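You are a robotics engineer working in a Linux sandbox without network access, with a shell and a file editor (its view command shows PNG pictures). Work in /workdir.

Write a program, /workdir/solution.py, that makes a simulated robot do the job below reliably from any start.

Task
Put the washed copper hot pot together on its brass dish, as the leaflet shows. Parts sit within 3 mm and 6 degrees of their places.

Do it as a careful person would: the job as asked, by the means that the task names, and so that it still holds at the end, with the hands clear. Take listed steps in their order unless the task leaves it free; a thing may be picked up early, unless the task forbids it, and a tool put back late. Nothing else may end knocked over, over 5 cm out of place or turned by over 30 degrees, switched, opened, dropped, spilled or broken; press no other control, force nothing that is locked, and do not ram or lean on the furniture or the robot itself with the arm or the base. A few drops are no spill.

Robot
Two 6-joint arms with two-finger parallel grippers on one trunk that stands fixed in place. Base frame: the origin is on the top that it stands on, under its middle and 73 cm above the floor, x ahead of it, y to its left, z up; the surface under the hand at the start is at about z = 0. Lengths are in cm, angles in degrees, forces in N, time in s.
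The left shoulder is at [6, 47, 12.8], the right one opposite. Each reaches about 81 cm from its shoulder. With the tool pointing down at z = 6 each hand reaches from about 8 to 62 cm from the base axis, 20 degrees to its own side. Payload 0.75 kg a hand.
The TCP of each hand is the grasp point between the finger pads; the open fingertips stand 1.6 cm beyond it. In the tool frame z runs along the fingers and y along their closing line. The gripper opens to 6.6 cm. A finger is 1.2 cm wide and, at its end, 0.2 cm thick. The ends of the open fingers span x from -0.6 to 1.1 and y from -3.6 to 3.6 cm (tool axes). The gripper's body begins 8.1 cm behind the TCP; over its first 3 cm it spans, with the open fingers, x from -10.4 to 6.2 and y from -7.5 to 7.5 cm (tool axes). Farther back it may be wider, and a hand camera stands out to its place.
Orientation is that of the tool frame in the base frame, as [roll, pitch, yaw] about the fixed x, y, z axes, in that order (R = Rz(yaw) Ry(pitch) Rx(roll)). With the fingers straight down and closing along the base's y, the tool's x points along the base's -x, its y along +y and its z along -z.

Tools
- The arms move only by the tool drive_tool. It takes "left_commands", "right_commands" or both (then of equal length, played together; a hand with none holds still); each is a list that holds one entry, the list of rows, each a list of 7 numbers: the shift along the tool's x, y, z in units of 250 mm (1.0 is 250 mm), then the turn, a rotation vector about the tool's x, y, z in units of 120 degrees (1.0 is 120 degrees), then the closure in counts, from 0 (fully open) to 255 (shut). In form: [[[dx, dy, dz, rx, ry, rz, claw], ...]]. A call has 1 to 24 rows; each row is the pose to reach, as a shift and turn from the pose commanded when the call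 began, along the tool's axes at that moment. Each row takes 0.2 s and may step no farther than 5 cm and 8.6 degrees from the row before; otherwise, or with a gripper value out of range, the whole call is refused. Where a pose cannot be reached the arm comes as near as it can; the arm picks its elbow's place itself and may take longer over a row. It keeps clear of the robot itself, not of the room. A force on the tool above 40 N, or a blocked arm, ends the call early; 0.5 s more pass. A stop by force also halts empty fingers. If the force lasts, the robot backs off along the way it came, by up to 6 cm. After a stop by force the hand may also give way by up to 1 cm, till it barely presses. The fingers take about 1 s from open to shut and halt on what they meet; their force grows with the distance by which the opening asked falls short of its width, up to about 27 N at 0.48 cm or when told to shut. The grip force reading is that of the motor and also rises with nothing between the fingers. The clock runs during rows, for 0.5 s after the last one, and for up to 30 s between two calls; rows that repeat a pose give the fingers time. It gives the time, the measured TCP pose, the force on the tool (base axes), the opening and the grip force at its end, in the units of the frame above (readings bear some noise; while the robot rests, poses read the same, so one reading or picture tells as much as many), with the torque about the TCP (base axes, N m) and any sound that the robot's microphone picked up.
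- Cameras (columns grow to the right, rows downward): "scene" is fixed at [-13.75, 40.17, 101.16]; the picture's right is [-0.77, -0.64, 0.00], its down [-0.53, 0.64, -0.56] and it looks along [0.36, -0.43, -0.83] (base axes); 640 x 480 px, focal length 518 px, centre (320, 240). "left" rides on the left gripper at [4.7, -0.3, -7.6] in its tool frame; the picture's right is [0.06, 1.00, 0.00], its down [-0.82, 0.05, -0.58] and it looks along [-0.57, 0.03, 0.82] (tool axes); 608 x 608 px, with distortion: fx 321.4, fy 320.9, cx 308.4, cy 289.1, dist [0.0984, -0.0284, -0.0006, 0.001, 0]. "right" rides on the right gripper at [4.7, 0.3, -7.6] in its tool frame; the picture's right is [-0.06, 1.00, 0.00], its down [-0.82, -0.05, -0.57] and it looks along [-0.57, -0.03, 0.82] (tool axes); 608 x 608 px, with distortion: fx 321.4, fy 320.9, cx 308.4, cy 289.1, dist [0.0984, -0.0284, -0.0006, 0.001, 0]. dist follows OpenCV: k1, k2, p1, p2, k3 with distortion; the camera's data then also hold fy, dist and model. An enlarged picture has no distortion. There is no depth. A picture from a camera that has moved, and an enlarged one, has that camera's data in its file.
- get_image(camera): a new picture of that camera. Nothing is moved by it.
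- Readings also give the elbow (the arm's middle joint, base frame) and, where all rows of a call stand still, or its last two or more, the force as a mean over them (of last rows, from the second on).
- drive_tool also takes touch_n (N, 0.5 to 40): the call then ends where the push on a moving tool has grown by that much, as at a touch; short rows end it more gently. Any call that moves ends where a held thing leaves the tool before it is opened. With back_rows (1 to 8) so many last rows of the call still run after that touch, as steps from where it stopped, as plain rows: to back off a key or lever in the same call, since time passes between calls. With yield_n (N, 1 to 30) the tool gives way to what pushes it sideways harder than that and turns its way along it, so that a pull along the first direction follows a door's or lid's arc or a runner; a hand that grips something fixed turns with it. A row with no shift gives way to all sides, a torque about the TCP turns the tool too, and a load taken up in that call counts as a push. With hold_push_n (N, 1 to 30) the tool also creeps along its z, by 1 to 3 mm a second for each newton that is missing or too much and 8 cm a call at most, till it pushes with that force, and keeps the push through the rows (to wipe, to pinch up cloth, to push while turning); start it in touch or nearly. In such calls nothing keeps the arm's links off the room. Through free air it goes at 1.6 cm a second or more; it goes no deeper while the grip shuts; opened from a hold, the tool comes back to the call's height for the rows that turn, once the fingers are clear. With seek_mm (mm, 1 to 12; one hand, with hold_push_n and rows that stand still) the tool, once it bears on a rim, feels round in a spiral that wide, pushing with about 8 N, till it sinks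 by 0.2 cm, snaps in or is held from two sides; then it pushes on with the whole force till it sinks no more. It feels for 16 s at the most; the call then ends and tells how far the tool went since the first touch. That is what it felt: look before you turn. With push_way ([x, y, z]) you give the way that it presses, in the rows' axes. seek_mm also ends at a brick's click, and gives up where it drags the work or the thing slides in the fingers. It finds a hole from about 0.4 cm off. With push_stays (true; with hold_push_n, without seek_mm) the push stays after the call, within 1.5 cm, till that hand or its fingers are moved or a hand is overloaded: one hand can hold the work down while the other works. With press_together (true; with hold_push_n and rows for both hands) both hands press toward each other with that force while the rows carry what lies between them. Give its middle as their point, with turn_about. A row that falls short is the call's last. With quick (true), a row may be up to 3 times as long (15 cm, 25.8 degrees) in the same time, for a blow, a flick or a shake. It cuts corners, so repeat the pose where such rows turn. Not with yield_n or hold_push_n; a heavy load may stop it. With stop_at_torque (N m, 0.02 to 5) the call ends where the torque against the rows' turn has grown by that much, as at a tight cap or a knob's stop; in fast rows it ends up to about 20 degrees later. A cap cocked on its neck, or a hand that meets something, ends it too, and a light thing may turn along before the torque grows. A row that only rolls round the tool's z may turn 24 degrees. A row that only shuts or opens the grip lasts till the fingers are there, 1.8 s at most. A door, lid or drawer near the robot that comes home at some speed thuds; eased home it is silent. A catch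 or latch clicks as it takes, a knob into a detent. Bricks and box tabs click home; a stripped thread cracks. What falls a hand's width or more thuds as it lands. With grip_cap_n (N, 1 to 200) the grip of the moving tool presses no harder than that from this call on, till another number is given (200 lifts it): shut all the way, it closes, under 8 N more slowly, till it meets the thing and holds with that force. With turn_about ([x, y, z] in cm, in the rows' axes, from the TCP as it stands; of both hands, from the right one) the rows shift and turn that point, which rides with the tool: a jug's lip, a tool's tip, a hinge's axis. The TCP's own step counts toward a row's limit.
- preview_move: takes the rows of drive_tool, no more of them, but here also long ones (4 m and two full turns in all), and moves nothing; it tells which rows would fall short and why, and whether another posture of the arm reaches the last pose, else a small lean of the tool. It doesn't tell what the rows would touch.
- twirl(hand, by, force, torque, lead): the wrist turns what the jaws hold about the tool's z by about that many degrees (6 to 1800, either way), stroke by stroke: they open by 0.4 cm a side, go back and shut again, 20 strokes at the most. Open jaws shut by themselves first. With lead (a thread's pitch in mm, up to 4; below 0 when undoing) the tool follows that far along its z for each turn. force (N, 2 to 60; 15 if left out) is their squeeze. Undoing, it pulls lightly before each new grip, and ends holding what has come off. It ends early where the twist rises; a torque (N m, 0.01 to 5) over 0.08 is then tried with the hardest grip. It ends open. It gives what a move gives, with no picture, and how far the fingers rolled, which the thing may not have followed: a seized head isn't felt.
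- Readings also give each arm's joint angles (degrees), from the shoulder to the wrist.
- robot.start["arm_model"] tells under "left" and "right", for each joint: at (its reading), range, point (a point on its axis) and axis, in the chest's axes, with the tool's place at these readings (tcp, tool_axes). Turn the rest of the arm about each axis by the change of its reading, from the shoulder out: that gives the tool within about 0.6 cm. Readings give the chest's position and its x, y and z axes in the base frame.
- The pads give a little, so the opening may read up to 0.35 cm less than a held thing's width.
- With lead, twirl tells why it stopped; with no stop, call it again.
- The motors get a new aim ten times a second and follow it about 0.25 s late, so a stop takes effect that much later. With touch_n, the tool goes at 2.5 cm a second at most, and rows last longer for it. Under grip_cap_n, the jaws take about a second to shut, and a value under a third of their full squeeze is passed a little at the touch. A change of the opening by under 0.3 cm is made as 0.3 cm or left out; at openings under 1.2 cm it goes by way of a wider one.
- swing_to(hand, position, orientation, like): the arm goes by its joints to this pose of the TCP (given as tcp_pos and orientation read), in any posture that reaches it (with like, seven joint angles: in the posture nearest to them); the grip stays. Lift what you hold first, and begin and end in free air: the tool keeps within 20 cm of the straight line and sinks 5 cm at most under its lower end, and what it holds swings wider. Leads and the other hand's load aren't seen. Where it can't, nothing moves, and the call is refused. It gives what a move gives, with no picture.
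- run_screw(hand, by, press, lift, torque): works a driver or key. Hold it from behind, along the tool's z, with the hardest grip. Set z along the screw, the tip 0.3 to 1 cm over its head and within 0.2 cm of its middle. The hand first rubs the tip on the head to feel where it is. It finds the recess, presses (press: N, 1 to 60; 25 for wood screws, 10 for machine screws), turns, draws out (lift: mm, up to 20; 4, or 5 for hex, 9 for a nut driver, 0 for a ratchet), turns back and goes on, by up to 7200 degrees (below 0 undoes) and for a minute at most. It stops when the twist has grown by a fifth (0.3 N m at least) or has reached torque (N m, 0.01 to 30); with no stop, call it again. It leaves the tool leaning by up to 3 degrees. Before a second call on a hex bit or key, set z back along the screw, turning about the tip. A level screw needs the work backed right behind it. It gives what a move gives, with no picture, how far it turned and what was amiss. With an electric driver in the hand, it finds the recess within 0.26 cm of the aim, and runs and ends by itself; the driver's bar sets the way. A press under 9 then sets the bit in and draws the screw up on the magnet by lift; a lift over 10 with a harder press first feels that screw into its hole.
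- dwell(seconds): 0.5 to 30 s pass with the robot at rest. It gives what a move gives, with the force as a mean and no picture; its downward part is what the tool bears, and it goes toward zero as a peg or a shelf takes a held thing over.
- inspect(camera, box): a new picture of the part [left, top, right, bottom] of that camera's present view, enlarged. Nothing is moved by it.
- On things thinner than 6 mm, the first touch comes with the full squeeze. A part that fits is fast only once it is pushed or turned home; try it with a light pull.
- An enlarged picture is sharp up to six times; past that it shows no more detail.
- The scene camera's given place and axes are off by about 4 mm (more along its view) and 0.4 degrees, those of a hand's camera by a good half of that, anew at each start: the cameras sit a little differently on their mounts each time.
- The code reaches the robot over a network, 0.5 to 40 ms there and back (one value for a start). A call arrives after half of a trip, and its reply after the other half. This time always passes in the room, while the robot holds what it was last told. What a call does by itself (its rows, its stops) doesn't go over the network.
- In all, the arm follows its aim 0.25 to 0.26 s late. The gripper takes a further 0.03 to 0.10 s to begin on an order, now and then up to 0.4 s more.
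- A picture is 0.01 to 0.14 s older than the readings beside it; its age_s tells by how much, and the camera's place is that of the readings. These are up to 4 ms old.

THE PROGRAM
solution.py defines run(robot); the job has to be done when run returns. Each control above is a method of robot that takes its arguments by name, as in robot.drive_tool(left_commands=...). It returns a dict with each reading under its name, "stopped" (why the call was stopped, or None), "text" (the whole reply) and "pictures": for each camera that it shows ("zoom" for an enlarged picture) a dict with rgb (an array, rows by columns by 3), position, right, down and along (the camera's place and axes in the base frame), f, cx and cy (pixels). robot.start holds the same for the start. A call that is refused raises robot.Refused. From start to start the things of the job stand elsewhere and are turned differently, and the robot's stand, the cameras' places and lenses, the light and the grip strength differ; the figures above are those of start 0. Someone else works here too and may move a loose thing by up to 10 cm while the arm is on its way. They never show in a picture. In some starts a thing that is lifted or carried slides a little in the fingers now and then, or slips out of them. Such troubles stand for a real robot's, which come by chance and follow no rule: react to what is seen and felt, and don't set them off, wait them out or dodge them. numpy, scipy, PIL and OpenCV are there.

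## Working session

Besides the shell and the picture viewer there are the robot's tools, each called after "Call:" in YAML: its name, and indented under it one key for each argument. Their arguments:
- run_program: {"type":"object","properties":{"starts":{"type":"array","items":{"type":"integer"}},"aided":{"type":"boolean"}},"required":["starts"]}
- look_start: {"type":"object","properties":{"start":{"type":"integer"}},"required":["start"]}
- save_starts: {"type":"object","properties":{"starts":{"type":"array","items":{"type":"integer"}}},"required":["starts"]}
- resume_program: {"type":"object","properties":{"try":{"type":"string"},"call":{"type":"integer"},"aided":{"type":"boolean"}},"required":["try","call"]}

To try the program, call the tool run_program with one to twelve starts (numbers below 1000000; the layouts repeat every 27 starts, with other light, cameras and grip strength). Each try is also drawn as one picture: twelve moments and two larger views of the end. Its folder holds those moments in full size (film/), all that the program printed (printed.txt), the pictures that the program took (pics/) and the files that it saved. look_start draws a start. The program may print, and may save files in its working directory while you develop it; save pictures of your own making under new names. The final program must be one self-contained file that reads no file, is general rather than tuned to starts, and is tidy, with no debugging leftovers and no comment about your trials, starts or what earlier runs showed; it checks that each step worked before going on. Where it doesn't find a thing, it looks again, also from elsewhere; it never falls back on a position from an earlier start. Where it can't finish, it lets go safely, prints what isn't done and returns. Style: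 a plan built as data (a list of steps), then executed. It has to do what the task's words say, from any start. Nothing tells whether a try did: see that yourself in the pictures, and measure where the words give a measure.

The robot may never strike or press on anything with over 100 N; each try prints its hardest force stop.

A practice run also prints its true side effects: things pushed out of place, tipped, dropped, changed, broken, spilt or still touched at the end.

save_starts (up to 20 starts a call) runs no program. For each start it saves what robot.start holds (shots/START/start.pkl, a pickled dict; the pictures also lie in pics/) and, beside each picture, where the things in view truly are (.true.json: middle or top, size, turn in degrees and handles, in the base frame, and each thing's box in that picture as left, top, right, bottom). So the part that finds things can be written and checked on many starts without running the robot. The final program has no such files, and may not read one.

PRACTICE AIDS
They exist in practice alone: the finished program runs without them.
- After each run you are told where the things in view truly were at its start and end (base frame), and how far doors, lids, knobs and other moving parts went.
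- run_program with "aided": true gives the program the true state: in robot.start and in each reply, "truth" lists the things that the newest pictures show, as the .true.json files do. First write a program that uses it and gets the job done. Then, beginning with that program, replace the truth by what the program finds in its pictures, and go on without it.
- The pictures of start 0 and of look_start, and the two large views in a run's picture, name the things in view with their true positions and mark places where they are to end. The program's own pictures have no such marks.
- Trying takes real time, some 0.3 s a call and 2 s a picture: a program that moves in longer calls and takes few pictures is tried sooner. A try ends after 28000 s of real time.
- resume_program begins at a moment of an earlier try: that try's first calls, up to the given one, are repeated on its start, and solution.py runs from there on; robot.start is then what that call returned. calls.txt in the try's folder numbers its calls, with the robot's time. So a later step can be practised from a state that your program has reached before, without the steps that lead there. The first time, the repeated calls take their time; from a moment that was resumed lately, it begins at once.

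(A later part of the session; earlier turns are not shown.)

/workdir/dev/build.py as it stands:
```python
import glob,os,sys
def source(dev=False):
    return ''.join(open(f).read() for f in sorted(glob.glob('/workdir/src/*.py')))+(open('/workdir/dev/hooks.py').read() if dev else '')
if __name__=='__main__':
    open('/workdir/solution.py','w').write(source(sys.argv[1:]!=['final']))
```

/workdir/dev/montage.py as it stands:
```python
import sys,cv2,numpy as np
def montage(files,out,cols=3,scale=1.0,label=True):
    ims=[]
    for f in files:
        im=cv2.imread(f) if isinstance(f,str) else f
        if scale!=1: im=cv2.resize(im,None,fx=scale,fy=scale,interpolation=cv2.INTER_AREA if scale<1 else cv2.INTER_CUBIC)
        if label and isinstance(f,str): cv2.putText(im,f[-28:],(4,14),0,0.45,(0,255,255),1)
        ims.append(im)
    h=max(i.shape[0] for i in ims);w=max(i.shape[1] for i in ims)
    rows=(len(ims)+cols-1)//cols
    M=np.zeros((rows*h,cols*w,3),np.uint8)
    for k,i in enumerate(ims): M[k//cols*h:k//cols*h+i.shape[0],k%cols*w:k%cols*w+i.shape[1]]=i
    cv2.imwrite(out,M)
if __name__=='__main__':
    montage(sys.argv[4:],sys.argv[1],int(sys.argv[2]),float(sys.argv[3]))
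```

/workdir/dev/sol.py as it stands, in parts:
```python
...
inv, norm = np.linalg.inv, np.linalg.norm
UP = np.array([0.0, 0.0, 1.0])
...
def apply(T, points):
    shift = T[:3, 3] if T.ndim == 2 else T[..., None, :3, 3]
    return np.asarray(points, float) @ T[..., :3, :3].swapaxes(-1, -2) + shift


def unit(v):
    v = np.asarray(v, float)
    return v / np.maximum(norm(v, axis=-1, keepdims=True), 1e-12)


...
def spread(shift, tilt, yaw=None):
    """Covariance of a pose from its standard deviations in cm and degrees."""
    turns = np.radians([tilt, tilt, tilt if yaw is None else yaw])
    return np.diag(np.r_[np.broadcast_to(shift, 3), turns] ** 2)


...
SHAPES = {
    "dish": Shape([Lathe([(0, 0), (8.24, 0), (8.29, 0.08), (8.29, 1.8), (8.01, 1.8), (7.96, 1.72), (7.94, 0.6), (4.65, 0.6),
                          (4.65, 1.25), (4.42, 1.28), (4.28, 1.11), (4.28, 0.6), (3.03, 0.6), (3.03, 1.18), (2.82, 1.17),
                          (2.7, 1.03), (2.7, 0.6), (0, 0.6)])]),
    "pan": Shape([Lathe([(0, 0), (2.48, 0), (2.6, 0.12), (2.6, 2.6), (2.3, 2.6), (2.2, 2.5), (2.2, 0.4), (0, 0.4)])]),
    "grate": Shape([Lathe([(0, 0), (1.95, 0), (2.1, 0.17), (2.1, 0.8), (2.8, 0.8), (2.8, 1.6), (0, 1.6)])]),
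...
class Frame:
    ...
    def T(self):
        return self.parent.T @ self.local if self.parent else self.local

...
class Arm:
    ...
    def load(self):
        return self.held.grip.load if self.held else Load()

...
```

```bash
cd /workdir; cat src/40_belief.py src/70_sight.py; cat dev/exp_plumb.py dev/plumb.py dev/plumb2.py
```

```text
# ---------------------------------------------------------------- belief

class Belief:
    """One Gaussian over the errors of all frames: cameras, joints and things."""

    def __init__(self):
        self.cov, self.frames = np.zeros((0, 0)), []

    def enrol(self, frame):
        self.frames.append(frame)
        self.cov = np.pad(self.cov, (0, 6))
        return slice(len(self.cov) - 6, len(self.cov))

    @staticmethod
    def relation(frame, viewer):
        """How a step of the frame, as the viewer sees it, depends on the errors."""
        return frame.dependence() - lever(frame.T[:3, 3] - viewer.T[:3, 3]) @ viewer.dependence()

    def doubt(self, frame, viewer):
        H = self.relation(frame, viewer)
        return H @ self.cov @ H.T

    def learn(self, frame, viewer, prior, step, info):
        """Takes in that the frame was seen a step away from where it was expected with that prior."""
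        gain = self.cov @ self.relation(frame, viewer).T @ inv(prior)
        self.update(gain, step, prior - inv(inv(prior) + info))

    def impose(self, frame, step, noise, viewer=None):
        """Takes in that the frame lies a step away, on the table or as the viewer sees it."""
        H = self.relation(frame, viewer) if viewer else frame.dependence()
        total = H @ self.cov @ H.T + noise
        self.update(self.cov @ H.T @ inv(total), step, total)

    def update(self, gain, step, shrink):
        self.cov -= gain @ shrink @ gain.T
        self.cov = (self.cov + self.cov.T) / 2
        for each in self.frames:
            each.correct(gain[each.slot] @ step)


class Frame:
    """A pose that rides on a parent frame, or on the table, and whose error is part of the belief."""

    def __init__(self, belief, local, cov, parent=None):
        self.belief, self.slot = belief, belief.enrol(self)
        self.reset(local, cov, parent)

    def reset(self, local, cov, parent=None):
        self.local, self.parent = local, parent
        self.loosen(cov, keep=0)

    def loosen(self, cov, keep=1):
        self.belief.cov[self.slot] *= keep
        self.belief.cov[:, self.slot] *= keep
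        self.belief.cov[self.slot, self.slot] += cov

    @property
    def T(self):
        return self.parent.T @ self.local if self.parent else self.local

    def spin(self, degrees):
        """Turns the frame about its own z and leaves what rides on it in place."""
        self.local = self.local @ pose(about(2, degrees))
        for each in self.belief.frames:
            if each.parent is self:
                each.local = pose(about(2, -degrees)) @ each.local

    def freedom(self):
        return np.eye(6)

    def correct(self, step):
        self.local = nudged(self.local, step)

    def dependence(self):
        J, R = np.zeros((6, len(self.belief.cov))), np.eye(3)
        if self.parent:
            P = self.parent.T
            R = P[:3, :3]
            J = lever(R @ self.local[:3, 3]) @ self.parent.dependence()
        J[:, self.slot] += np.kron(np.eye(2), R) @ self.freedom()
        return J


# ---------------------------------------------------------------- looking

def rests(kind, fallen):
    """The turns in which a part may rest: standing, leaning on the board's edge, or after a fall."""
    if not SHAPES[kind].round:
        return about(2, np.arange(0, 360, 20))
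    if fallen and SHAPES[kind].radius < 5:
        return np.vstack([about(2, YAWS) @ about(1, 90), about(2, YAWS[::3]) @ about(1, 24), [np.eye(3)]])
    return about(1, np.array(LOOKS[kind].tilts))


def mirrored(T, pivot, eye):
    """The other pose in which a disc round the pivot shows the eye the same ellipse."""
    axis, ray = T[:3, 2], unit(eye - pivot)
    return pose(swing(axis, 2 * (axis @ ray) * ray - axis), pivot) @ shifted(T, -pivot)


def on_table(point, margin):
    return -margin - 5 < point[0] < 56 + margin and abs(point[1]) < 78 + margin


def around(centre, radius):
    return lambda point, margin: norm((point - centre)[:2]) < radius + margin


class Sight:
    """Takes pictures and brings what they show into the belief. A camera is named by its arm, or None."""

    def __init__(self, robot, belief, planner):
        self.robot, self.belief, self.planner = robot, belief, planner
        self.vacant = []    # places where a match proved false
        self.scene = Frame(belief, camera_pose(robot.start["pictures"]["scene"]), spread(0.55, 0.4))
        for arm in planner.arms:
            if arm.opening > OPEN - 0.1:
                picture = self.wrap(arm, robot.start["pictures"][arm.side])
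                self.measure(picture, arm.tool, FINGER_EDGES, spread(0.02, 0.1), [], need=0.5)

    def wrap(self, arm, data):
        picture = Picture(data)
        read = arm.reading @ arm.mount if arm else camera_pose(self.robot.start["pictures"]["scene"])
        picture.arm, picture.eye, picture.offset = arm, arm.camera if arm else self.scene, inv(read) @ picture.pose
        return picture

    def snap(self, arm, centre=None, radius=0):
        """A picture, enlarged round a sphere if one is given."""
        name = arm.side if arm else "scene"
        lens, box = self.robot.start["pictures"][name], None
        size = np.array(lens["rgb"].shape[1::-1])
        if centre is not None:
            local = apply(inv((arm.camera if arm else self.scene).T), centre)
            ray = local[:2] / max(local[2], 1)
            k1, k2 = lens.get("dist", (0, 0))[:2]
            middle = ray * (1 + k1 * (ray @ ray) + k2 * (ray @ ray) ** 2) * lens["f"] + [lens["cx"], lens["cy"]]
            half = max(radius / max(local[2], 1) * lens["f"] * np.sqrt(1 + ray @ ray), size.min() / 12)
            if half < 0.36 * size.min() or not arm:
                half = min(half, 0.3 * size.max()) * size / size.max() if not arm else half
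                middle = middle.clip(half, size - half)
                box = [float(v) for v in (*(middle - half), *(middle + half))]
        try:
            reply = self.robot.inspect(camera=name, box=box) if box else self.robot.get_image(camera=name)
        except self.robot.Refused as refusal:
            raise Trouble(f"a picture of the {name} camera was refused: {refusal}")
        return self.wrap(arm, reply["pictures"]["zoom" if box else name])

    def screens(self, viewer, *skip):
        """Whatever may stand between that camera and a thing."""
        screens = [(thing.shape, thing.T) for thing in self.planner.known(*skip)]
        for arm in self.planner.arms:
            screens += arm.fingers() + ([] if arm is viewer else [(arm.body(2 * len(FINGER_BALLS)), np.eye(4))])
        return screens

    def measure(self, picture, frame, shape, blur, screens, need=0.3, scales=(1, 0.4, 0), learn=True):
        prior = self.belief.doubt(frame, picture.eye) + blur
        found = fit(picture, picture.eye.T @ picture.offset, shape, frame.T, prior, screens, scales)
        if learn and found.good(need):
            self.belief.learn(frame, picture.eye, prior, step_between(frame.T, found.T), found.info)
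        return found

    def track(self, picture, thing, jump=None, need=0.3, **options):
        """Fits a thing near where it is believed to be, or a jump away if it clearly fits better there."""
        ray = thing.middle - picture.eye.T[:3, 3]
        blur = spread(0.012 + 0.3 * norm(ray) / picture.focal[0], 0.35)
        blur[:3, :3] += np.outer(ray, ray) * (0.02 / thing.shape.radius) ** 2
        screens = self.screens(picture.arm, thing)
        if jump is not None:
            near, far = (self.measure(picture, thing, thing.shape, blur + k * jump, screens, learn=False) for k in (0, 1))
            if far.good(1.2 * need) and far.share > 0.25 and near.support < 0.8 * far.support:
                thing.loosen(jump)
        found = self.measure(picture, thing, thing.shape, blur, screens, need, **options)
        thing.checked |= bool(picture.arm) and found.good()
        if thing.kind == "pot" and found.good() and not thing.parent:
            self.gauge(picture, thing, least=5)
        return found

    def gauge(self, picture, pot, least):
        """Turns the pot as its handles show, if they are off by at least so much. Returns whether they were seen."""
        yaw = handle_yaw(picture, picture.eye.T @ picture.offset, pot.shape, pot.T, self.screens(picture.arm, pot))
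        if yaw is not None and abs(yaw) >= least:
            pot.local = pot.local @ pose(about(2, yaw))
            pot.loosen(spread(0, 0, 10))
            self.belief.impose(pot, np.zeros(6), spread(100, 1000, 0.5), picture.eye)
        return yaw is not None

    def review(self, picture, *skip, **options):
        """Tracks the known things in a picture, those that look largest first. Returns their fits."""
        view = inv(picture.eye.T @ picture.offset)
        places = {thing: apply(view, thing.middle) for thing in self.planner.known(*skip)}
        things = [thing for thing, p in places.items() if 4 < p[2] and picture.inside(picture.project(p), 0)]
        things.sort(key=lambda thing: norm(places[thing]) / thing.shape.radius)
        return {thing: self.track(picture, thing, **options) for thing in things}

    def matches(self, picture, kind, floor, fallen, allowed):
        """(likeness, pose from the camera) of the places where the picture may show a part of that kind."""
        camera, shape, screens = picture.eye.T @ picture.offset, SHAPES[kind], self.screens(picture.arm)
        screens += [(Balls(np.c_[bars.mean(axis=1), np.full(len(bars), 1.2)]), T)
                    for bars, T in ((thing.shape.bars, thing.T) for thing in self.planner.known())]
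        cov, tried, fits = spread((0.4, 0.4, 0.35), 7 if shape.radius < 5 else 2, 12), [], []
        for _, T in scan(picture, camera, shape, rests(kind, fallen), floor, allowed):
            middle = apply(T, shape.middle)
            if len(tried) < 8 and sum(norm(middle - other) < 1.5 for other in tried) < 1 + fallen \
                    and not screened(middle[None] + UP, camera[:3, 3], screens)[0]:
                tried.append(middle)
                fits.append(fit(picture, camera, shape, T, cov, screens))
                twin = mirrored(fits[-1].T, apply(fits[-1].T, shape.middle), camera[:3, 3])
                if kind == "damper" and fits[-1].good() and angle(twin[:3, 2], UP) < 45:
                    fits.append(fit(picture, camera, shape, twin, cov, screens))
        return [(likeness(picture, camera, kind, found, screens), inv(picture.eye.T) @ found.T) for found in fits]

    def discover(self, pictures, floor=0.6, fallen=False, allowed=on_table):
        """Takes up the lost things that the pictures surely show, the large ones first."""
        for large in True, False:
            kinds = sorted({thing.kind for thing in self.planner.lost() if (thing.shape.radius > 5) == large})
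            rated = [(*match, kind, picture) for kind in kinds for picture in pictures
                     for match in self.matches(picture, kind, floor, fallen, allowed)]
            for score, view, kind, picture in sorted(rated, key=lambda item: -item[0]):
                T = picture.eye.T @ view
                thing = next((each for each in self.planner.lost() if each.kind == kind), None)
                middle = apply(T, SHAPES[kind].middle)
                ruled_out = distance_from(FIXTURES, middle) < 0.5 or any(norm(middle - place) < 1.5 for place in self.vacant)
                if not thing or score < LOOKS[kind].sure or ruled_out:
                    continue
                rivals = [each for each in self.planner.known() if not each.parent and not thing.dropped
                          and norm((each.middle - middle)[:2]) < max(each.core, thing.core)]
                if all(large and each.shape.radius < 5 for each in rivals):
                    for each in rivals:
                        each.known = False
                    self.adopt(picture, thing, T)

    def adopt(self, picture, thing, T):
        cov = spread((8, 8, 0.45), 6 if thing.shape.radius < 5 else 2, 10)
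        thing.reset(T, cov)
        thing.known, thing.dropped, thing.checked, thing.in_scene = True, False, False, picture.arm is None
        self.track(picture, thing, scales=(0, 0))
        if thing.kind == "dish":
            tilt = turn_of(swing(thing.T[:3, 2], UP))
            self.belief.impose(thing, np.r_[0, 0, BOARD - thing.T[2, 3], tilt], spread((100, 100, 0.04), 0.15, 1000))

# ================================================================ EXPERIMENT
_asm = Job.assemble
D.plumb = []
def _offs(job):
    d = job.things['dish'].T
    return {t.name: t.T.copy() for t in job.stack()}
def _assemble(job, step):
    _asm(job, step)
    if step.part == 'pan' or step.part == 'grate': return
    rec = dict(part=step.part, call=D.calls, belief=_offs(job), views=[])
    if step.part in ('pot', 'lid 2', 'damper'):
        _phase('plumb')
        dish = job.things['dish']; target = dish.T[:3, 3] + UP * (6 if step.part != 'damper' else 10)
        for arm, az in zip(job.arms, (135, -135)):
            job.park(job.planner.other(arm))
            for a in (az,) + ((az / 135 * 60,) if step.part == 'damper' else ()):
                if job.face(arm, target, 30, 20, [], 3 * about(2, a + 90)[:, 0]):
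                    p = job.sight.snap(arm, target, 15)
                    rec['views'].append(dict(call=D.calls, cam=p.eye.T @ p.offset, screens=[(next((k for k, v in SHAPES.items() if v is s), None) or s.__dict__, S) for s, S in job.sight.screens(arm, *job.stack())]))
    else: job.sight.snap(None, job.things['dish'].middle + 8 * UP, 20)
    rec['truth'] = D.truth
    D.plumb.append(rec); _pickle.dump(D.plumb, open('plumb.pkl', 'wb'))
Job.assemble = _assemble
from runpic import *
def scr(s):
    if isinstance(s,str): return SHAPES[s]
    o=(Block if 'planes' in s else Balls).__new__(Block if 'planes' in s else Balls); o.__dict__.update(s); return o
def collect():
    data=[]
    for d in sorted(glob.glob('runs/036_*')):
        r=d[5:]
        for rec in pickle.load(open(d+'/plumb.pkl','rb')):
            B=rec['belief'];tr={key(t['name']):np.array(t['centre'][:2]) for t in rec['truth']}
            views=[]
            for v in rec['views']:
                p=runpic(r,v['call']);cam=v['cam'];S=[(scr(s),T) for s,T in v['screens']]
                fits={};G=np.eye(4)
                for i,n in enumerate(sorted(B,key=lambda n:-SHAPES[n.split()[0]].radius+(n[:3]=='lid')*3.5)):
                    if n in('pan','grate'): continue
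                    sh=SHAPES[n.split()[0]];others=[(SHAPES[k.split()[0]],G@T) for k,T in B.items() if k!=n]
                    f=fit(p,cam,sh,G@B[n],spread(.6,1.5) if not fits else spread(.25,1),S+others)
                    if f.good():
                        if not fits: G=f.T@inv(B[n])
                        fits[n]=f
                views.append((cam,fits))
            data.append((r,rec['part'],B,tr,views))
    pickle.dump(data,open('/tmp/plumb.pkl','wb'))
if __name__=='__main__': collect()
from tools import *
data=pickle.load(open('/tmp/plumb.pkl','rb'))
names=['pedestal','pot','pipe','damper']
for r,part,B,tr,views in data:
    if 'dish' not in tr: continue
    bel={n:(B[n]-B['dish'])[:2,3] for n in names if n in B}
    print(r[4:],part,*[f'{n[:3]} {tr[n]-tr["dish"] if n in tr else None} b{bel[n]}' for n in bel],[(round(heading(c[:3,3]-B['dish'][:3,3])),round(90-angle(c[:3,3]-B['pot'][:3,3],UP)),round(norm(c[:3,3]-B['pot'][:3,3])),len(f)) for c,f in views])
```

```bash
cd /workdir; cat src/30_vision.py; cat src/25_parts.py
```

```text
# ---------------------------------------------------------------- vision

def camera_pose(data):
    return pose(Rotation.from_matrix(np.c_[data["right"], data["down"], data["along"]]).as_matrix(), data["position"])


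class Picture:
    """A pinhole picture with its camera's pose as the robot reads it."""

    def __init__(self, data):
        self.pose = camera_pose(data)
        self.focal = np.array([data["f"], data.get("fy", data["f"])], float)
        self.centre = np.array([data["cx"], data["cy"]], float) - 0.5
        self.rgb = np.ascontiguousarray(data["rgb"], np.uint8)
        if data.get("dist") is not None:
            K, cropped = (np.r_[np.c_[np.diag(self.focal * k), self.centre], [[0, 0, 1]]] for k in (1, 1.1))
            self.rgb = cv2.undistort(self.rgb, K, np.asarray(data["dist"], float), None, cropped)
            self.focal *= 1.1
        self.size = np.array(self.rgb.shape[1::-1])
        self.smooth = cv2.GaussianBlur(self.rgb.astype(np.float32), (0, 0), 0.9)
        self.dx, self.dy = (cv2.Sobel(self.smooth, cv2.CV_32F, i, 1 - i, scale=1 / 8) for i in (1, 0))
        coarse = self.smooth[::4, ::4].reshape(-1, 3) + 3
        self.white = np.median(coarse[coarse.sum(axis=1) >= np.percentile(coarse.sum(axis=1), 65)], axis=0)
        self.maps = {}
        self.grain = max(0.15, float(np.median(norm(self.dx[::3, ::3], axis=2))))

    def project(self, points):
        """Pixels of points given in the camera's frame."""
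        return points[..., :2] / np.maximum(points[..., 2:], 0.5) * self.focal + self.centre

    def inside(self, pixels, border=3):
        return np.all((pixels > border) & (pixels < self.size - 1 - border), axis=-1)

    @staticmethod
    def sample(image, pixels):
        pixels = pixels.astype(np.float32)
        return cv2.remap(image, pixels[..., 0], pixels[..., 1], cv2.INTER_LINEAR)

    def tints(self, pixels):
        """Redness, yellowness and lightness against the picture's white."""
        r, g, b = np.moveaxis(np.log((self.sample(self.smooth, pixels) + 3) / self.white), -1, 0)
        return r - g, g - b, (r + g + b) / 3

    def peaks(self, pixels, normals, reach):
        """Strength (0 to 1) and exact offset of the edges that cross each pixel's normal.

        In a grainy picture the edges of a large outline are averaged over a longer run."""
        run = np.arange(-6, 7, 2) if self.grain > 0.8 and np.ptp(pixels, axis=0).max() > 120 else (-2, 0, 2)
        offsets = np.arange(-reach - 1, reach + 2)
        line = pixels[:, None] + offsets[:, None] * normals[:, None]
        sides = normals[:, None, ::-1] * [1, -1]
        dx, dy = (sum(self.sample(d, line + k * sides) for k in run) / len(run) for d in (self.dx, self.dy))
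        nx, ny = normals.T[:, :, None, None]
        across, lengthwise = norm(dx * nx + dy * ny, axis=2), norm(dx * ny - dy * nx, axis=2)
        before, here, after = across[:, :-2], across[:, 1:-1], across[:, 2:]
        floor = 2.6 * self.grain / np.sqrt(len(run)) + 0.012 * self.sample(self.smooth, line[:, 1:-1]).mean(axis=2)
        clear = np.maximum(here - 2.0 * lengthwise[:, 1:-1] - 0.5 * floor, 0)
        strength = clear / (clear + floor) * ((here > before) & (here >= after))
        exact = offsets[1:-1] + (0.5 * (after - before) / np.maximum(2 * here - before - after, 1e-6)).clip(-0.5, 0.5)
        return strength, exact


def screened(points, eye, screens):
    """Which points are hidden from the eye by any of those (body, pose)."""
    hidden = np.zeros(len(points), bool)
    for screen, S in screens:
        if not hidden.all():
            hidden[~hidden] = screen.hides(apply(inv(S), points[~hidden]), apply(inv(S), eye))
    return hidden


def outline(picture, camera, shape, T, screens=(), count=420):
    """The visible edge points of a shape at T: pixels, normals, their motion per step of T, and their share."""
    view = inv(camera) @ T
    eye = inv(view)[:3, 3]
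    gap = max(shape.radius * 22 / count, 3 * view[2, 3] / picture.focal[0])
    points, tangents = shape.edges(eye, gap)
    local = apply(view, points)
    pixels = picture.project(local)
    seen = picture.inside(pixels) & (local[:, 2] > 2)
    seen[seen] = ~screened(apply(T, points[seen]), camera[:3, 3], screens)
    points, tangents, local, pixels = points[seen], tangents[seen], local[seen], pixels[seen]
    way = unit(picture.project(local + 0.01 * tangents @ view[:3, :3].T) - pixels)
    normals = way[:, ::-1] * [1, -1]
    rate = normals * picture.focal / local[:, 2:]
    shift = np.c_[rate, -(rate * local[:, :2]).sum(axis=1) / local[:, 2]] @ camera[:3, :3].T
    return pixels, normals, np.c_[shift, np.cross(points @ T[:3, :3].T, shift)], seen.sum() / max(len(seen), 1)


class Fit(NamedTuple):
    """A shape's pose in one picture, as seen from the assumed camera pose."""
    T: np.ndarray
    info: np.ndarray = np.zeros((6, 6))
    support: float = 0.0    # how well its visible edges lie on those of the picture
    count: int = 0          # the number of visible edge points
    share: float = 0.0      # their share of all that face the camera

    def good(self, need=0.3):
        return self.support > need and self.count >= 25


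def pull(strength, exact, motion, step, width):
    """Weight and offset of the edge that draws each point, after the points moved by step."""
    pulls = strength * np.exp(-0.5 * ((exact - (motion @ step)[:, None]) / width) ** 2)
    best = pulls.argmax(axis=1)
    rows = np.arange(len(best))
    return pulls[rows, best], exact[rows, best]


def climb(strength, exact, motion, prior, mean, step, widths):
    for width in widths:
        weight, offset = pull(strength, exact, motion, step, width)
        weighted = motion.T * weight / (2 * width) ** 2
        step = np.linalg.solve(weighted @ motion + prior, weighted @ offset + prior @ mean)
    return step


def search(strength, motion, mean, cov, reach, rng):
    """Steps that put many points on edges, by sampling that narrows down round the best ones."""
    rows = np.arange(len(motion))[::max(1, len(motion) // 160)]
    root, prior = np.linalg.cholesky(cov), inv(cov)
    steps = np.vstack([np.zeros(6), mean, mean + rng.normal(size=(1500, 6)) @ root.T])
    widest = max(1.5, reach / 9)
    for width in np.geomspace(widest, 1.2, 5):
        field = (gaussian_filter1d(strength[rows], width, axis=1) * width * 2.5).clip(0, 1)
        at = np.rint(steps @ motion[rows].T + reach).clip(0, 2 * reach).astype(int)
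        score = field[np.arange(len(rows)), at].mean(axis=1)
        score -= 0.004 * np.einsum("ni,ij,nj->n", steps - mean, prior, steps - mean)
        best = steps[np.argsort(-score)[:40]]
        near = np.linalg.cholesky(inv(motion[rows].T @ motion[rows] / len(rows) / (0.6 * width) ** 2 + 3 * prior))
        steps = np.vstack([best, np.repeat(best, 25, axis=0) + rng.normal(size=(1000, 6)) @ near.T])
    return best[[0, 4, 12, 30]]


def fit(picture, camera, shape, guess, cov, screens=(), scales=(1, 0.4, 0)):
    """Lays the shape's edges on those of the picture, near the guess with that covariance."""
    rng, prior, T = np.random.default_rng(0), inv(cov), guess
    for scale in scales:
        pixels, normals, motion, share = outline(picture, camera, shape, T, screens)
        if len(pixels) < 12:
            return Fit(guess)
        if shape.round:
            motion[:, 3:] -= np.outer(motion[:, 3:] @ T[:3, 2], T[:3, 2])
        mean = step_between(T, guess)
        wander = np.sqrt(np.einsum("ni,ij,nj->n", motion, cov, motion).mean())
        reach = int(np.clip(3 * wander * scale + 6, 6, 60))
        strength, exact = picture.peaks(pixels, normals, reach)
        starts = [np.zeros(6)]
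        if scale:
            starts += list(search(strength, motion, mean * (scale == 1), cov * scale ** 2, reach, rng))
        steps = [climb(strength, exact, motion, prior, mean, s, (2, 1.5, 1.2, 1, 1, 1)) for s in starts]
        step = max(steps, key=lambda s: pull(strength, exact, motion, s, 1.0)[0].mean()
                   - 0.004 * (s - mean) @ prior @ (s - mean))
        T = nudged(T, step)
    weight = pull(strength, exact, motion, step, 1.0)[0]
    return Fit(T, motion.T * weight @ motion / 2.0 ** 2, float(weight.mean()), len(weight), share)


def knob(at, top):
    return Lathe([(0, top - 1.5), (0.65, top - 1.5), (0.87, top - 1.25), (0.87, top - 0.25), (0.65, top), (0, top)],
                 at, soft=(1, 3))


def handle(side):
    bends = [(8.3, -1.77, 4.4), (9.7, -1.6, 4.73), (10.28, -1.0, 4.75), (10.28, 1.0, 4.75), (9.7, 1.6, 4.73), (8.3, 1.77, 4.4)]
    bends = [(side * x, y, z) for x, y, z in bends]
    return [bends[i:i + 2] for i in (0, 2, 4)]


SHAPES = {
    "dish": Shape([Lathe([(0, 0), (8.24, 0), (8.29, 0.08), (8.29, 1.8), (8.01, 1.8), (7.96, 1.72), (7.94, 0.6), (4.65, 0.6),
                          (4.65, 1.25), (4.42, 1.28), (4.28, 1.11), (4.28, 0.6), (3.03, 0.6), (3.03, 1.18), (2.82, 1.17),
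                          (2.7, 1.03), (2.7, 0.6), (0, 0.6)])]),
    "pan": Shape([Lathe([(0, 0), (2.48, 0), (2.6, 0.12), (2.6, 2.6), (2.3, 2.6), (2.2, 2.5), (2.2, 0.4), (0, 0.4)])]),
    "grate": Shape([Lathe([(0, 0), (1.95, 0), (2.1, 0.17), (2.1, 0.8), (2.8, 0.8), (2.8, 1.6), (0, 1.6)])]),
    "pedestal": Shape([Lathe([(3.77, 0), (4.17, 0), (4.17, 2.1), (4.17, 4.0), (4.17, 5.97), (3.92, 5.99), (3.77, 5.83),
                              (3.77, 4.0), (3.77, 2.1)])]),
    "pot": Shape([Lathe([(3.15, 0), (3.62, 0), (3.62, 0.78), (4.4, 0.8), (6.53, 1.22), (7.76, 2.66), (8.19, 5.4),
                         (8.42, 5.47), (8.45, 5.73), (7.85, 5.73), (7.42, 2.89), (6.34, 1.59), (2.73, 1.19), (2.48, 5.35),
                         (2.97, 5.33), (2.98, 5.73), (2.32, 5.73), (2.23, 9.94), (1.92, 9.93), (2.44, 0.79), (3.15, 0.79)],
                        soft=(3, 5, 6))],
                 bars=handle(1) + handle(-1)),
    "lid": Shape([Lathe([(2.57, 0.65), (3.3, 0.65), (3.3, 0), (3.6, 0), (3.6, 0.65), (7.2, 0.65), (7.2, 0), (7.55, 0),
                         (7.55, 0.65), (8.5, 0.65), (8.5, 1.0), (2.57, 1.0)], cut=0.3), knob((0, 5.0), 3.0)],
                 lines=[((s * 2.57, 0.3, z), (s * 8.5, 0.3, z)) for s in (-1, 1) for z in (0.65, 1.0)]),
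    "pipe": Shape([Lathe([(2.4, 0), (2.7, 0), (2.69, 2.22), (2.68, 2.62), (2.23, 2.65), (2.22, 6.61), (1.97, 6.62),
                          (1.9, 6.5), (1.9, 2.3), (2.4, 2.3)])]),
    "damper": Shape([Lathe([(0, 0), (1.65, 0), (1.8, 0.17), (1.8, 0.8), (2.5, 0.8), (2.5, 1.2), (0, 1.2)]),
                     knob((0, 0), 3.2)]),
}
FINGER_EDGES = Shape([], [np.multiply(ends, (1, side, 1)) for side in (1, -1) for ends in (
    ((0.78, 3.3, 1.6), (-0.2, 3.32, 1.6)), ((0.8, 3.45, 1.6), (1.43, 4.7, -1.4)), ((-0.19, 3.3, 1.6), (-1.12, 3.3, -4.0)))])


class Look(NamedTuple):
    """How a part is told from other things."""
    colour: str
    share: float            # the share of its outline that has that colour
    sure: float             # the likeness from which a match counts
    tilts: tuple = (0,)     # how it may lean on the board's edge
    plain: tuple = None     # radius and height of a face that is evenly lit
    faint: float = 0.3      # the least support that its edges find in the shade of a hand


LOOKS = {
    "dish": Look("brass", 0.6, 0.5),
    "pan": Look("black", 0.6, 0.56, (0, -14), faint=0.19),
    "grate": Look("black", 0.6, 0.6, (0, -14), (2.3, 1.6), faint=0.23),
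    "pedestal": Look("copper", 0.45, 0.51),
    "pot": Look("copper", 0.12, 0.45),
    "lid": Look("copper", 0.55, 0.54),
    "pipe": Look("copper", 0.6, 0.57, (0, -14)),
    "damper": Look("brass", 0.3, 0.5, (0, -14, -28)),
}


class Load(NamedTuple):
    """The postures in which an arm bears a weight with ease."""
    bend: float = 48.0      # a straighter elbow feels its own friction as a large force
    reach: float = np.inf   # farther out, the shoulder hardly lifts it


class Grip(NamedTuple):
    """How a part is pinched, in its own frame."""
    low: float      # height of the fingertips over the part's foot
    deep: float     # how far the fingertips go past the pinch
    width: float    # the opening on the part
    room: float     # the opening before and after
    at: tuple = (0, 0)
    wall: float = 0.0   # the radius of a wall that is pinched
    load: Load = Load()


GRIPS = {
    "pan": Grip(1.1, 0.8, 5.0, 6.6),
    "grate": Grip(0.45, 0.8, 5.49, 6.6),
    "pedestal": Grip(3.9, 1.1, 0.4, 2.0, wall=3.95),
    "pot": Grip(7.4, 1.4, 4.55, 6.6, load=Load(66, 50)),
    "lid": Grip(1.4, 0.8, 1.7, 3.4, at=(0, 5.0)),
    "pipe": Grip(4.0, 1.4, 4.4, 6.6),
    "damper": Grip(1.6, 0.8, 1.68, 3.4),
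}


class Step(NamedTuple):
    """A part goes on another."""
    part: str
    on: str
    rise: float         # how high it sits there
    high: float         # how far over that it arrives
    low: float          # and is lined up
    aside: float = 0.0  # how far from the middle it arrives
    yaw: float = None   # its turn, where that matters


PLAN = [
    Step("pan", "dish", 0.6, 3.2, 1.0),
    Step("grate", "pan", 1.8, 3.2, 1.25),
    Step("pedestal", "dish", 0.6, 5.6, 1.1),
    Step("pot", "pedestal", 5.21, 3.2, 1.25),
    Step("lid 1", "pot", 5.1, 6.4, 1.3, aside=1.5, yaw=0),
    Step("lid 2", "pot", 5.1, 6.4, 1.3, aside=1.5, yaw=180),
    Step("pipe", "pot", 7.75, 4.5, 2.7),
    Step("damper", "pipe", 5.8, 3.0, 1.25),
]
```

```bash
cd /workdir/dev; export OMP_NUM_THREADS=1; cat > plumb3.py <<'EOF'
from tools import *
data=pickle.load(open('/tmp/plumb.pkl','rb'))
res={}
for r,part,B,tr,views in data:
    if 'dish' not in tr or not views: continue
    for n in ['pedestal','pot','pipe','damper']:
        if n not in B or n not in tr: continue
        true=tr[n]-tr['dish']
        mid=SHAPES[n].middle
        bel=(apply(B[n],mid)-B['dish'][:3,3])[:2]
        out={'bel':bel}
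        for mode in ('dishtilt','cam','meantilt'):
            A,b=[],[]
            for cam,f in views:
                if 'dish' not in f or n not in f: continue
                D=f['dish'].T
                if mode=='dishtilt': up=D[:3,2]
                elif mode=='cam': up=UP
                else:
                    ws=[(k,1/np.trace(inv(f[k].info+inv(spread(3,10)))[3:5,3:5])) for k in f if k in('dish','pot','pedestal')]
                    up=unit(sum(w*f[k].T[:3,2] for k,w in ws))
                p=apply(f[n].T,mid)
                # plane through camera and dish axis
                nrm=unit(np.cross(up,D[:3,3]-cam[:3,3]))
                A.append(nrm[:2]);b.append(nrm@(p-D[:3,3]))
            if len(A)>=2:
                out[mode]=np.linalg.lstsq(np.array(A),np.array(b),rcond=None)[0]
        for k,v in out.items(): res.setdefault((part,n,k),[]).append(v-true)
        res.setdefault((part,n,'truth'),[]).append(true)
for k,v in res.items():
    v=np.array(v);print(k,len(v),'mean',v.mean(0).round(3),'rms',np.sqrt((v**2).mean(0)).round(3),'max',norm(v,axis=1).max().round(3))
EOF
timeout 200 python3 plumb3.py
```

```text
('pot', 'pedestal', 'bel') 12 mean [-0.01 -0.02] rms [0.05 0.06] max 0.142
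('pot', 'pedestal', 'truth') 12 mean [0.03 0.03] rms [0.08 0.06] max 0.141
('pot', 'pot', 'bel') 12 mean [ 0.01 -0.03] rms [0.06 0.08] max 0.218
('pot', 'pot', 'dishtilt') 12 mean [ 0.04 -0.01] rms [0.06 0.05] max 0.145
('pot', 'pot', 'cam') 12 mean [-0.   -0.03] rms [0.04 0.06] max 0.168
('pot', 'pot', 'meantilt') 12 mean [ 0.   -0.02] rms [0.04 0.05] max 0.118
('pot', 'pot', 'truth') 12 mean [-0.01  0.04] rms [0.1 0.1] max 0.283
('lid 2', 'pedestal', 'bel') 12 mean [ 0.01 -0.04] rms [0.05 0.07] max 0.191
('lid 2', 'pedestal', 'dishtilt') 10 mean [ 0.   -0.02] rms [0.08 0.04] max 0.2
('lid 2', 'pedestal', 'cam') 10 mean [-0.01 -0.02] rms [0.08 0.05] max 0.188
('lid 2', 'pedestal', 'meantilt') 10 mean [-0.01 -0.02] rms [0.08 0.04] max 0.2
('lid 2', 'pedestal', 'truth') 12 mean [0.03 0.05] rms [0.09 0.08] max 0.2
('lid 2', 'pot', 'bel') 12 mean [ 0.03 -0.06] rms [0.06 0.11] max 0.248
('lid 2', 'pot', 'dishtilt') 12 mean [ 0.03 -0.01] rms [0.06 0.03] max 0.101
('lid 2', 'pot', 'cam') 12 mean [-0.02 -0.03] rms [0.05 0.05] max 0.147
('lid 2', 'pot', 'meantilt') 12 mean [-0.01 -0.02] rms [0.06 0.04] max 0.117
('lid 2', 'pot', 'truth') 12 mean [0.   0.07] rms [0.1  0.13] max 0.224
('damper', 'pedestal', 'bel') 12 mean [ 0.01 -0.04] rms [0.05 0.07] max 0.192
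('damper', 'pedestal', 'dishtilt') 9 mean [ 0.02 -0.06] rms [0.09 0.16] max 0.326
('damper', 'pedestal', 'cam') 9 mean [ 0.03 -0.05] rms [0.08 0.13] max 0.296
('damper', 'pedestal', 'meantilt') 9 mean [ 0.01 -0.07] rms [0.09 0.19] max 0.349
('damper', 'pedestal', 'truth') 12 mean [0.03 0.05] rms [0.09 0.08] max 0.2
('damper', 'pot', 'bel') 12 mean [ 0.03 -0.05] rms [0.06 0.1 ] max 0.24
('damper', 'pot', 'dishtilt') 12 mean [ 0.   -0.05] rms [0.06 0.1 ] max 0.286
('damper', 'pot', 'cam') 12 mean [ 0.01 -0.02] rms [0.06 0.08] max 0.18
('damper', 'pot', 'meantilt') 12 mean [-0.01 -0.04] rms [0.09 0.13] max 0.293
('damper', 'pot', 'truth') 12 mean [0.   0.07] rms [0.1  0.13] max 0.224
('damper', 'pipe', 'bel') 12 mean [ 0.03 -0.  ] rms [0.07 0.1 ] max 0.238
('damper', 'pipe', 'dishtilt') 12 mean [ 0.01 -0.05] rms [0.07 0.13] max 0.319
('damper', 'pipe', 'cam') 12 mean [ 0.03 -0.  ] rms [0.06 0.07] max 0.16
('damper', 'pipe', 'meantilt') 12 mean [-0.01 -0.03] rms [0.09 0.15] max 0.325
('damper', 'pipe', 'truth') 12 mean [-0.02  0.02] rms [0.14 0.12] max 0.316
('damper', 'damper', 'bel') 12 mean [ 0.04 -0.01] rms [0.07 0.09] max 0.207
('damper', 'damper', 'dishtilt') 12 mean [ 0.01 -0.05] rms [0.07 0.15] max 0.364
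('damper', 'damper', 'cam') 12 mean [0.04 0.01] rms [0.07 0.1 ] max 0.205
('damper', 'damper', 'meantilt') 12 mean [-0.02 -0.03] rms [0.11 0.19] max 0.368
('damper', 'damper', 'truth') 12 mean [-0.02  0.02] rms [0.11 0.12] max 0.316
('pot', 'pedestal', 'dishtilt') 8 mean [0.01 0.01] rms [0.04 0.05] max 0.115
('pot', 'pedestal', 'cam') 8 mean [-0.01  0.01] rms [0.04 0.06] max 0.123
('pot', 'pedestal', 'meantilt') 8 mean [-0.01  0.01] rms [0.04 0.06] max 0.123
```

```bash
cd /workdir; cat dev/hooks.py; ls runs | tail -30; sed -n 1,400p runs/036_*/log.txt | grep -n -i -E "phase|centre|release|misfit" | head -60
```

```text
# ================================================================ DEV HOOKS
import time as _time, pickle as _pickle, traceback as _tb
np.set_printoptions(precision=2, suppress=True, linewidth=200)
class _D: pass
D = _D()
def L(*a):
    print(f'[{D.calls}]', *a, file=D.log, flush=True)
def _key(n): return n.split()[-1]
_H = dict(dish=1.8, pan=2.6, grate=1.6, pedestal=6, pot=10, lid=3, pipe=6.6, damper=3.2)
def _truthpose(t):
    n = _key(t['name']); R = about(2, t['yaw']); c = np.array(t['centre'])
    if t['tilt']: R = about(1, -t['tilt']) @ R
    return pose(R, c - R @ [0, 4.4 if n == 'lid' else 0, _H[n] / 2])
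class _Robot:
    def __init__(s, r): s.r = r; s.start = r.start; s.Refused = r.Refused
    def __getattr__(s, n):
        def call(**k):
            D.calls += 1; r = getattr(s.r, n)(**k); D.clock = r.get('clock', D.clock); D.force = [r.get(a + '_wrist_force') for a in ('left', 'right')]
            if r.get('truth'): D.truth = r['truth']
            extra = [l for l in r['text'].split('\n') if l and 'joints allow' not in l and not l.startswith(('left_', 'right_', 'chest', 'clock', 'stops so far', 'stopped in'))]
            extra = [l for l in extra if 'stops so far' not in l]
            if n == 'drive_tool' and (r['stopped'] or extra): L('TEXT', (r['stopped'] or '')[:90], extra[:1])
            if n != 'drive_tool': D.pics += 1; D.last = list(r['pictures'].values())[0]
            return r
        return call
def _wrap(cls, name, before=None, after=None):
    f = getattr(cls, name)
    def g(*a, **k):
        if before: before(*a, **k)
        try: r = f(*a, **k)
        except Trouble as e:
            if not getattr(e, 'told', 0): L('TROUBLE in', name, e); e.told = 1
            raise
        except Exception as e:
            if not getattr(e, 'told', 0): L('CRASH in', name, _tb.format_exc()); print('CRASH', name, repr(e)); e.told = 1
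            raise
        if after: after(r, *a, **k)
        return r
    setattr(cls, name, g)
def _flush():
    if D.pic is not None:
        cv2.imwrite(f'v/{D.piccall:04d}_{D.tag}_{D.pic.arm.side[0] if D.pic.arm else "s"}.jpg', D.im, [1, 80])
    D.pic = None
def _canvas(picture):
    if D.pic is not picture:
        _flush(); D.pic, D.piccall, D.tag, D.row = picture, D.calls, D.phase, 0
        D.im = (255 * (picture.rgb[:, :, ::-1] / 255.) ** .6).astype(np.uint8).copy()
_measure = Sight.measure
def _m(self, picture, frame, shape, blur, screens, need=.3, scales=(1, .4, 0), learn=True):
    cam = picture.eye.T @ picture.offset; T0 = frame.T; prior = self.belief.doubt(frame, picture.eye) + blur
    f = _measure(self, picture, frame, shape, blur, screens, need, scales, learn)
    name = getattr(frame, 'name', 'fingers'); st = step_between(T0, f.T); good = f.good(need)
    if not learn and picture.arm: D.alt.append(f'{f.support:.2f}'); return f
    alt, D.alt = D.alt, []
    if f.count < 12: return f
    _canvas(picture)
    if picture.arm and good: D.fits.append(dict(call=D.calls, name=name, phase=D.phase, view=inv(cam) @ f.T, cam=cam, T=f.T, support=f.support, count=f.count, share=f.share, screens=[(next((k for k, v in SHAPES.items() if v is s), None) or s.__dict__, S) for s, S in screens]))
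    px, n, m, _ = outline(picture, cam, shape, f.T, screens)
    if len(px):
        s, e = picture.peaks(px, n, 4); w = pull(s, e, m, np.zeros(6), 1.)[0]
        for p, k in zip(px, w): cv2.circle(D.im, tuple(np.rint(p * 8).astype(int)), 7, ((0, 255, 0) if good else (255, 255, 0)) if k > .3 else (255, 0, 255), -1, cv2.LINE_AA, 3)
    D.row += 1; cv2.putText(D.im, f'{name} {f.support:.2f}', (4, 14 + 16 * D.row), 0, .5, (0, 255, 255), 1)
    L('   fit', picture.arm.side[0] if picture.arm else 's', name, 'OK ' if good else 'BAD', f'{f.support:.2f}/{f.count}/{f.share:.1f} step', st[:3], np.degrees(st[3:]).round(1), f'chi {np.sqrt(st @ inv(prior) @ st):.1f} sd {np.sqrt(np.trace(prior[:3, :3]) / 3):.2f}', *alt)
    return f
Sight.measure = _m
def _phase(p): D.phase = p.replace(' ', '')
def _rel(job, step):
    th = job.things[step.part]; m = inv(job.seat(step)) @ th.T; sd = np.sqrt(np.diag(th.belief.doubt(th, job.things[step.on])))
    return f'rel {m[:3, 3]} tilt {angle(m[:3, 2], UP):.1f} yaw {heading(m[:3, 0]):.1f} sd {sd[:3]} misfit {np.array(job.misfit(step))}'
_wrap(Job, 'pick', lambda s, arm, th, g: (_phase('pick' + th.name), L('PICK', th.name, arm.side, 'lean', round(float(np.degrees(np.arcsin(g[2, 0])))), th.T[:3, 3], 'tilt', round(angle(th.T[:3, 2], UP)), 'q', arm.solve(th.T @ g).round(), 't', D.clock)))
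_wrap(Job, 'place', lambda s, arm, st, *a: (_phase('place' + st.part), L('PLACE', st.part, arm.side)))
_wrap(Job, 'set_down', lambda s, arm, g: (_phase('down' + arm.held.name), L('SETDOWN', g[:3, 3])))
_wrap(Job, 'watch', None, lambda r, s, arms, step: L('  watch None', _rel(s, step), [t.name for t in r]))
_wrap(Job, 'release', lambda s, arm, base: L('  release'))
_wrap(Planner, 'route', None, lambda r, s, arm, goal: L('  route', arm.side, len(r), 'to', goal[:3, 3], 'zmax', r[:, 2, 3].max().round(1), 'q', arm.solve(goal).round()))
_wrap(Arm, 'grip', None, lambda r, s, o: L('  grip', o, '->', s.opening))
def _c0(s, *a, **k): D.c0 = D.calls
_wrap(Arm, 'settle', _c0, lambda r, s, goal, point=(0, 0, 0), within=.1, tries=0: L('  settle', D.calls - D.c0, 'calls, off', apply(s.tool.T, point) - apply(goal, point), f'{np.degrees(norm(step_between(goal, s.tool.T)[3:])):.1f}', 'sag', s.sag))
_wrap(Arm, 'glide', None, lambda r, s, goal, pace: pace != .25 and L('  glide off', (s.tool.T - goal)[:3, 3], 'lag-sag', s.aim - s.joints.read - s.sag))
_wrap(Job, 'survey', lambda s: (_phase('survey'), L('SURVEY')))
_wrap(Job, 'recover', lambda s: (_phase('recover'), L('RECOVER')))
_wrap(Job, 'overlook', lambda s, arm, spot, *a: L(' overlook', arm.side, spot, 'lost', [t.name for t in s.planner.lost()]))
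_wrap(Job, 'assemble')
_wrap(Job, 'gauge_pot', lambda s: (_phase('gauge'), L('GAUGE')))
_wrap(Job, 'centre', lambda s, *a: L('  centre'), lambda r, s, arm, *a: L('  centred', (arm.held.T - s.things['dish'].T)[:2, 3]))
_wrap(Sight, 'adopt', None, lambda r, s, pic, th, T: L(' ADOPT', th.name, pic.arm.side if pic.arm else 'scene', th.middle, 'tilt', round(angle(th.T[:3, 2], UP))))
_wrap(Sight, 'matches', None, lambda r, s, pic, kind, floor, fallen, *a: r and max(q for q, _ in r) > .35 and L('   match', kind, floor, fallen, [(round(float(q), 2), (pic.eye.T @ T)[:3, 3].round().tolist()) for q, T in r if q > .35]))
_wrap(Frame, 'spin', lambda s, d: L('  SPIN', d))
_hy = handle_yaw
def handle_yaw(*a):
    y = _hy(*a)
    L('   handle yaw', y)
    return y
_run = run
def run(robot):
    import os; os.makedirs('v', exist_ok=True)
    D.log, D.calls, D.pics, D.pic, D.phase, D.truth, D.clock = open('log.txt', 'w'), 0, 0, None, 'start', [], 0
    D.fits = []; D.alt = []; t0 = _time.time(); c0 = _time.process_time()
    try: _run(_Robot(robot))
    except Exception: L(_tb.format_exc()); print(_tb.format_exc()[-200:])
    finally: _flush(); _pickle.dump(D.fits, open('fits.pkl', 'wb'))
    print(f'calls {D.calls} pics {D.pics} wall {_time.time() - t0:.0f} cpu {_time.process_time() - c0:.0f} clock {D.clock}')
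034_start416
034_start417
034_start418
034_start419
034_start420
034_start421
035_start422
035_start423
035_start424
035_start425
035_start426
035_start427
035_start428
035_start429
035_start430
035_start431
035_start432
035_start444
036_start401
036_start406
036_start417
036_start419
036_start424
036_start425
036_start427
036_start428
036_start429
036_start430
036_start431
036_start432
213:[74]   watch None rel [-0.02  0.05  3.43] tilt 0.2 yaw 89.3 sd [0.03 0.03 0.03] misfit [0.06 3.44] []
220:[82]   watch None rel [-0.08  0.01  1.26] tilt 0.1 yaw 89.7 sd [0.03 0.03 0.03] misfit [0.08 1.26] []
226:[85]   watch None rel [ 0.09 -0.09  0.09] tilt 0.5 yaw 89.9 sd [0.03 0.03 0.03] misfit [0.12 0.12] []
227:[85]   centre
233:[88]   watch None rel [-0.01  0.07 -0.01] tilt 0.1 yaw 89.9 sd [0.03 0.03 0.03] misfit [0.07 0.02] []
234:[88]   centred [-0.02  0.07]
235:[88]   release
242:[92]   watch None rel [-0.01  0.09 -0.04] tilt 0.2 yaw 89.9 sd [0.03 0.03 0.03] misfit [0.09 0.05] []
285:[115]   watch None rel [0.16 0.13 3.78] tilt 0.4 yaw -165.3 sd [0.03 0.04 0.03] misfit [0.2 3.8] []
294:[124]   watch None rel [-0.12 -0.03  1.42] tilt 0.1 yaw -164.9 sd [0.02 0.03 0.02] misfit [0.12 1.43] []
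303:[128]   watch None rel [-0.12 -0.06  0.1 ] tilt 1.0 yaw -164.8 sd [0.02 0.03 0.02] misfit [0.13 0.15] []
304:[128]   centre
305:[128]   centred [ 0.07 -0.05]
306:[128]   release
315:[132]   watch None rel [-0.1  -0.04  0.03] tilt 0.3 yaw -164.8 sd [0.02 0.02 0.02] misfit [0.1  0.05] []
360:[155]   watch None rel [-0.01 -0.12  6.72] tilt 1.6 yaw 14.6 sd [0.05 0.04 0.04] misfit [0.12 6.83] []
368:[163]   watch None rel [ 0.   -0.01  1.07] tilt 0.2 yaw 14.8 sd [0.04 0.03 0.03] misfit [0.01 1.08] []
375:[166]   watch None rel [ 0.09 -0.08  0.02] tilt 0.5 yaw 14.7 sd [0.03 0.03 0.03] misfit [0.12 0.05] []
376:[166]   centre
377:[166]   centred [ 0.1  -0.06]
378:[166]   release
386:[171]   watch None rel [ 0.06 -0.06 -0.02] tilt 0.2 yaw 14.7 sd [0.03 0.03 0.03] misfit [0.08 0.03] []
```

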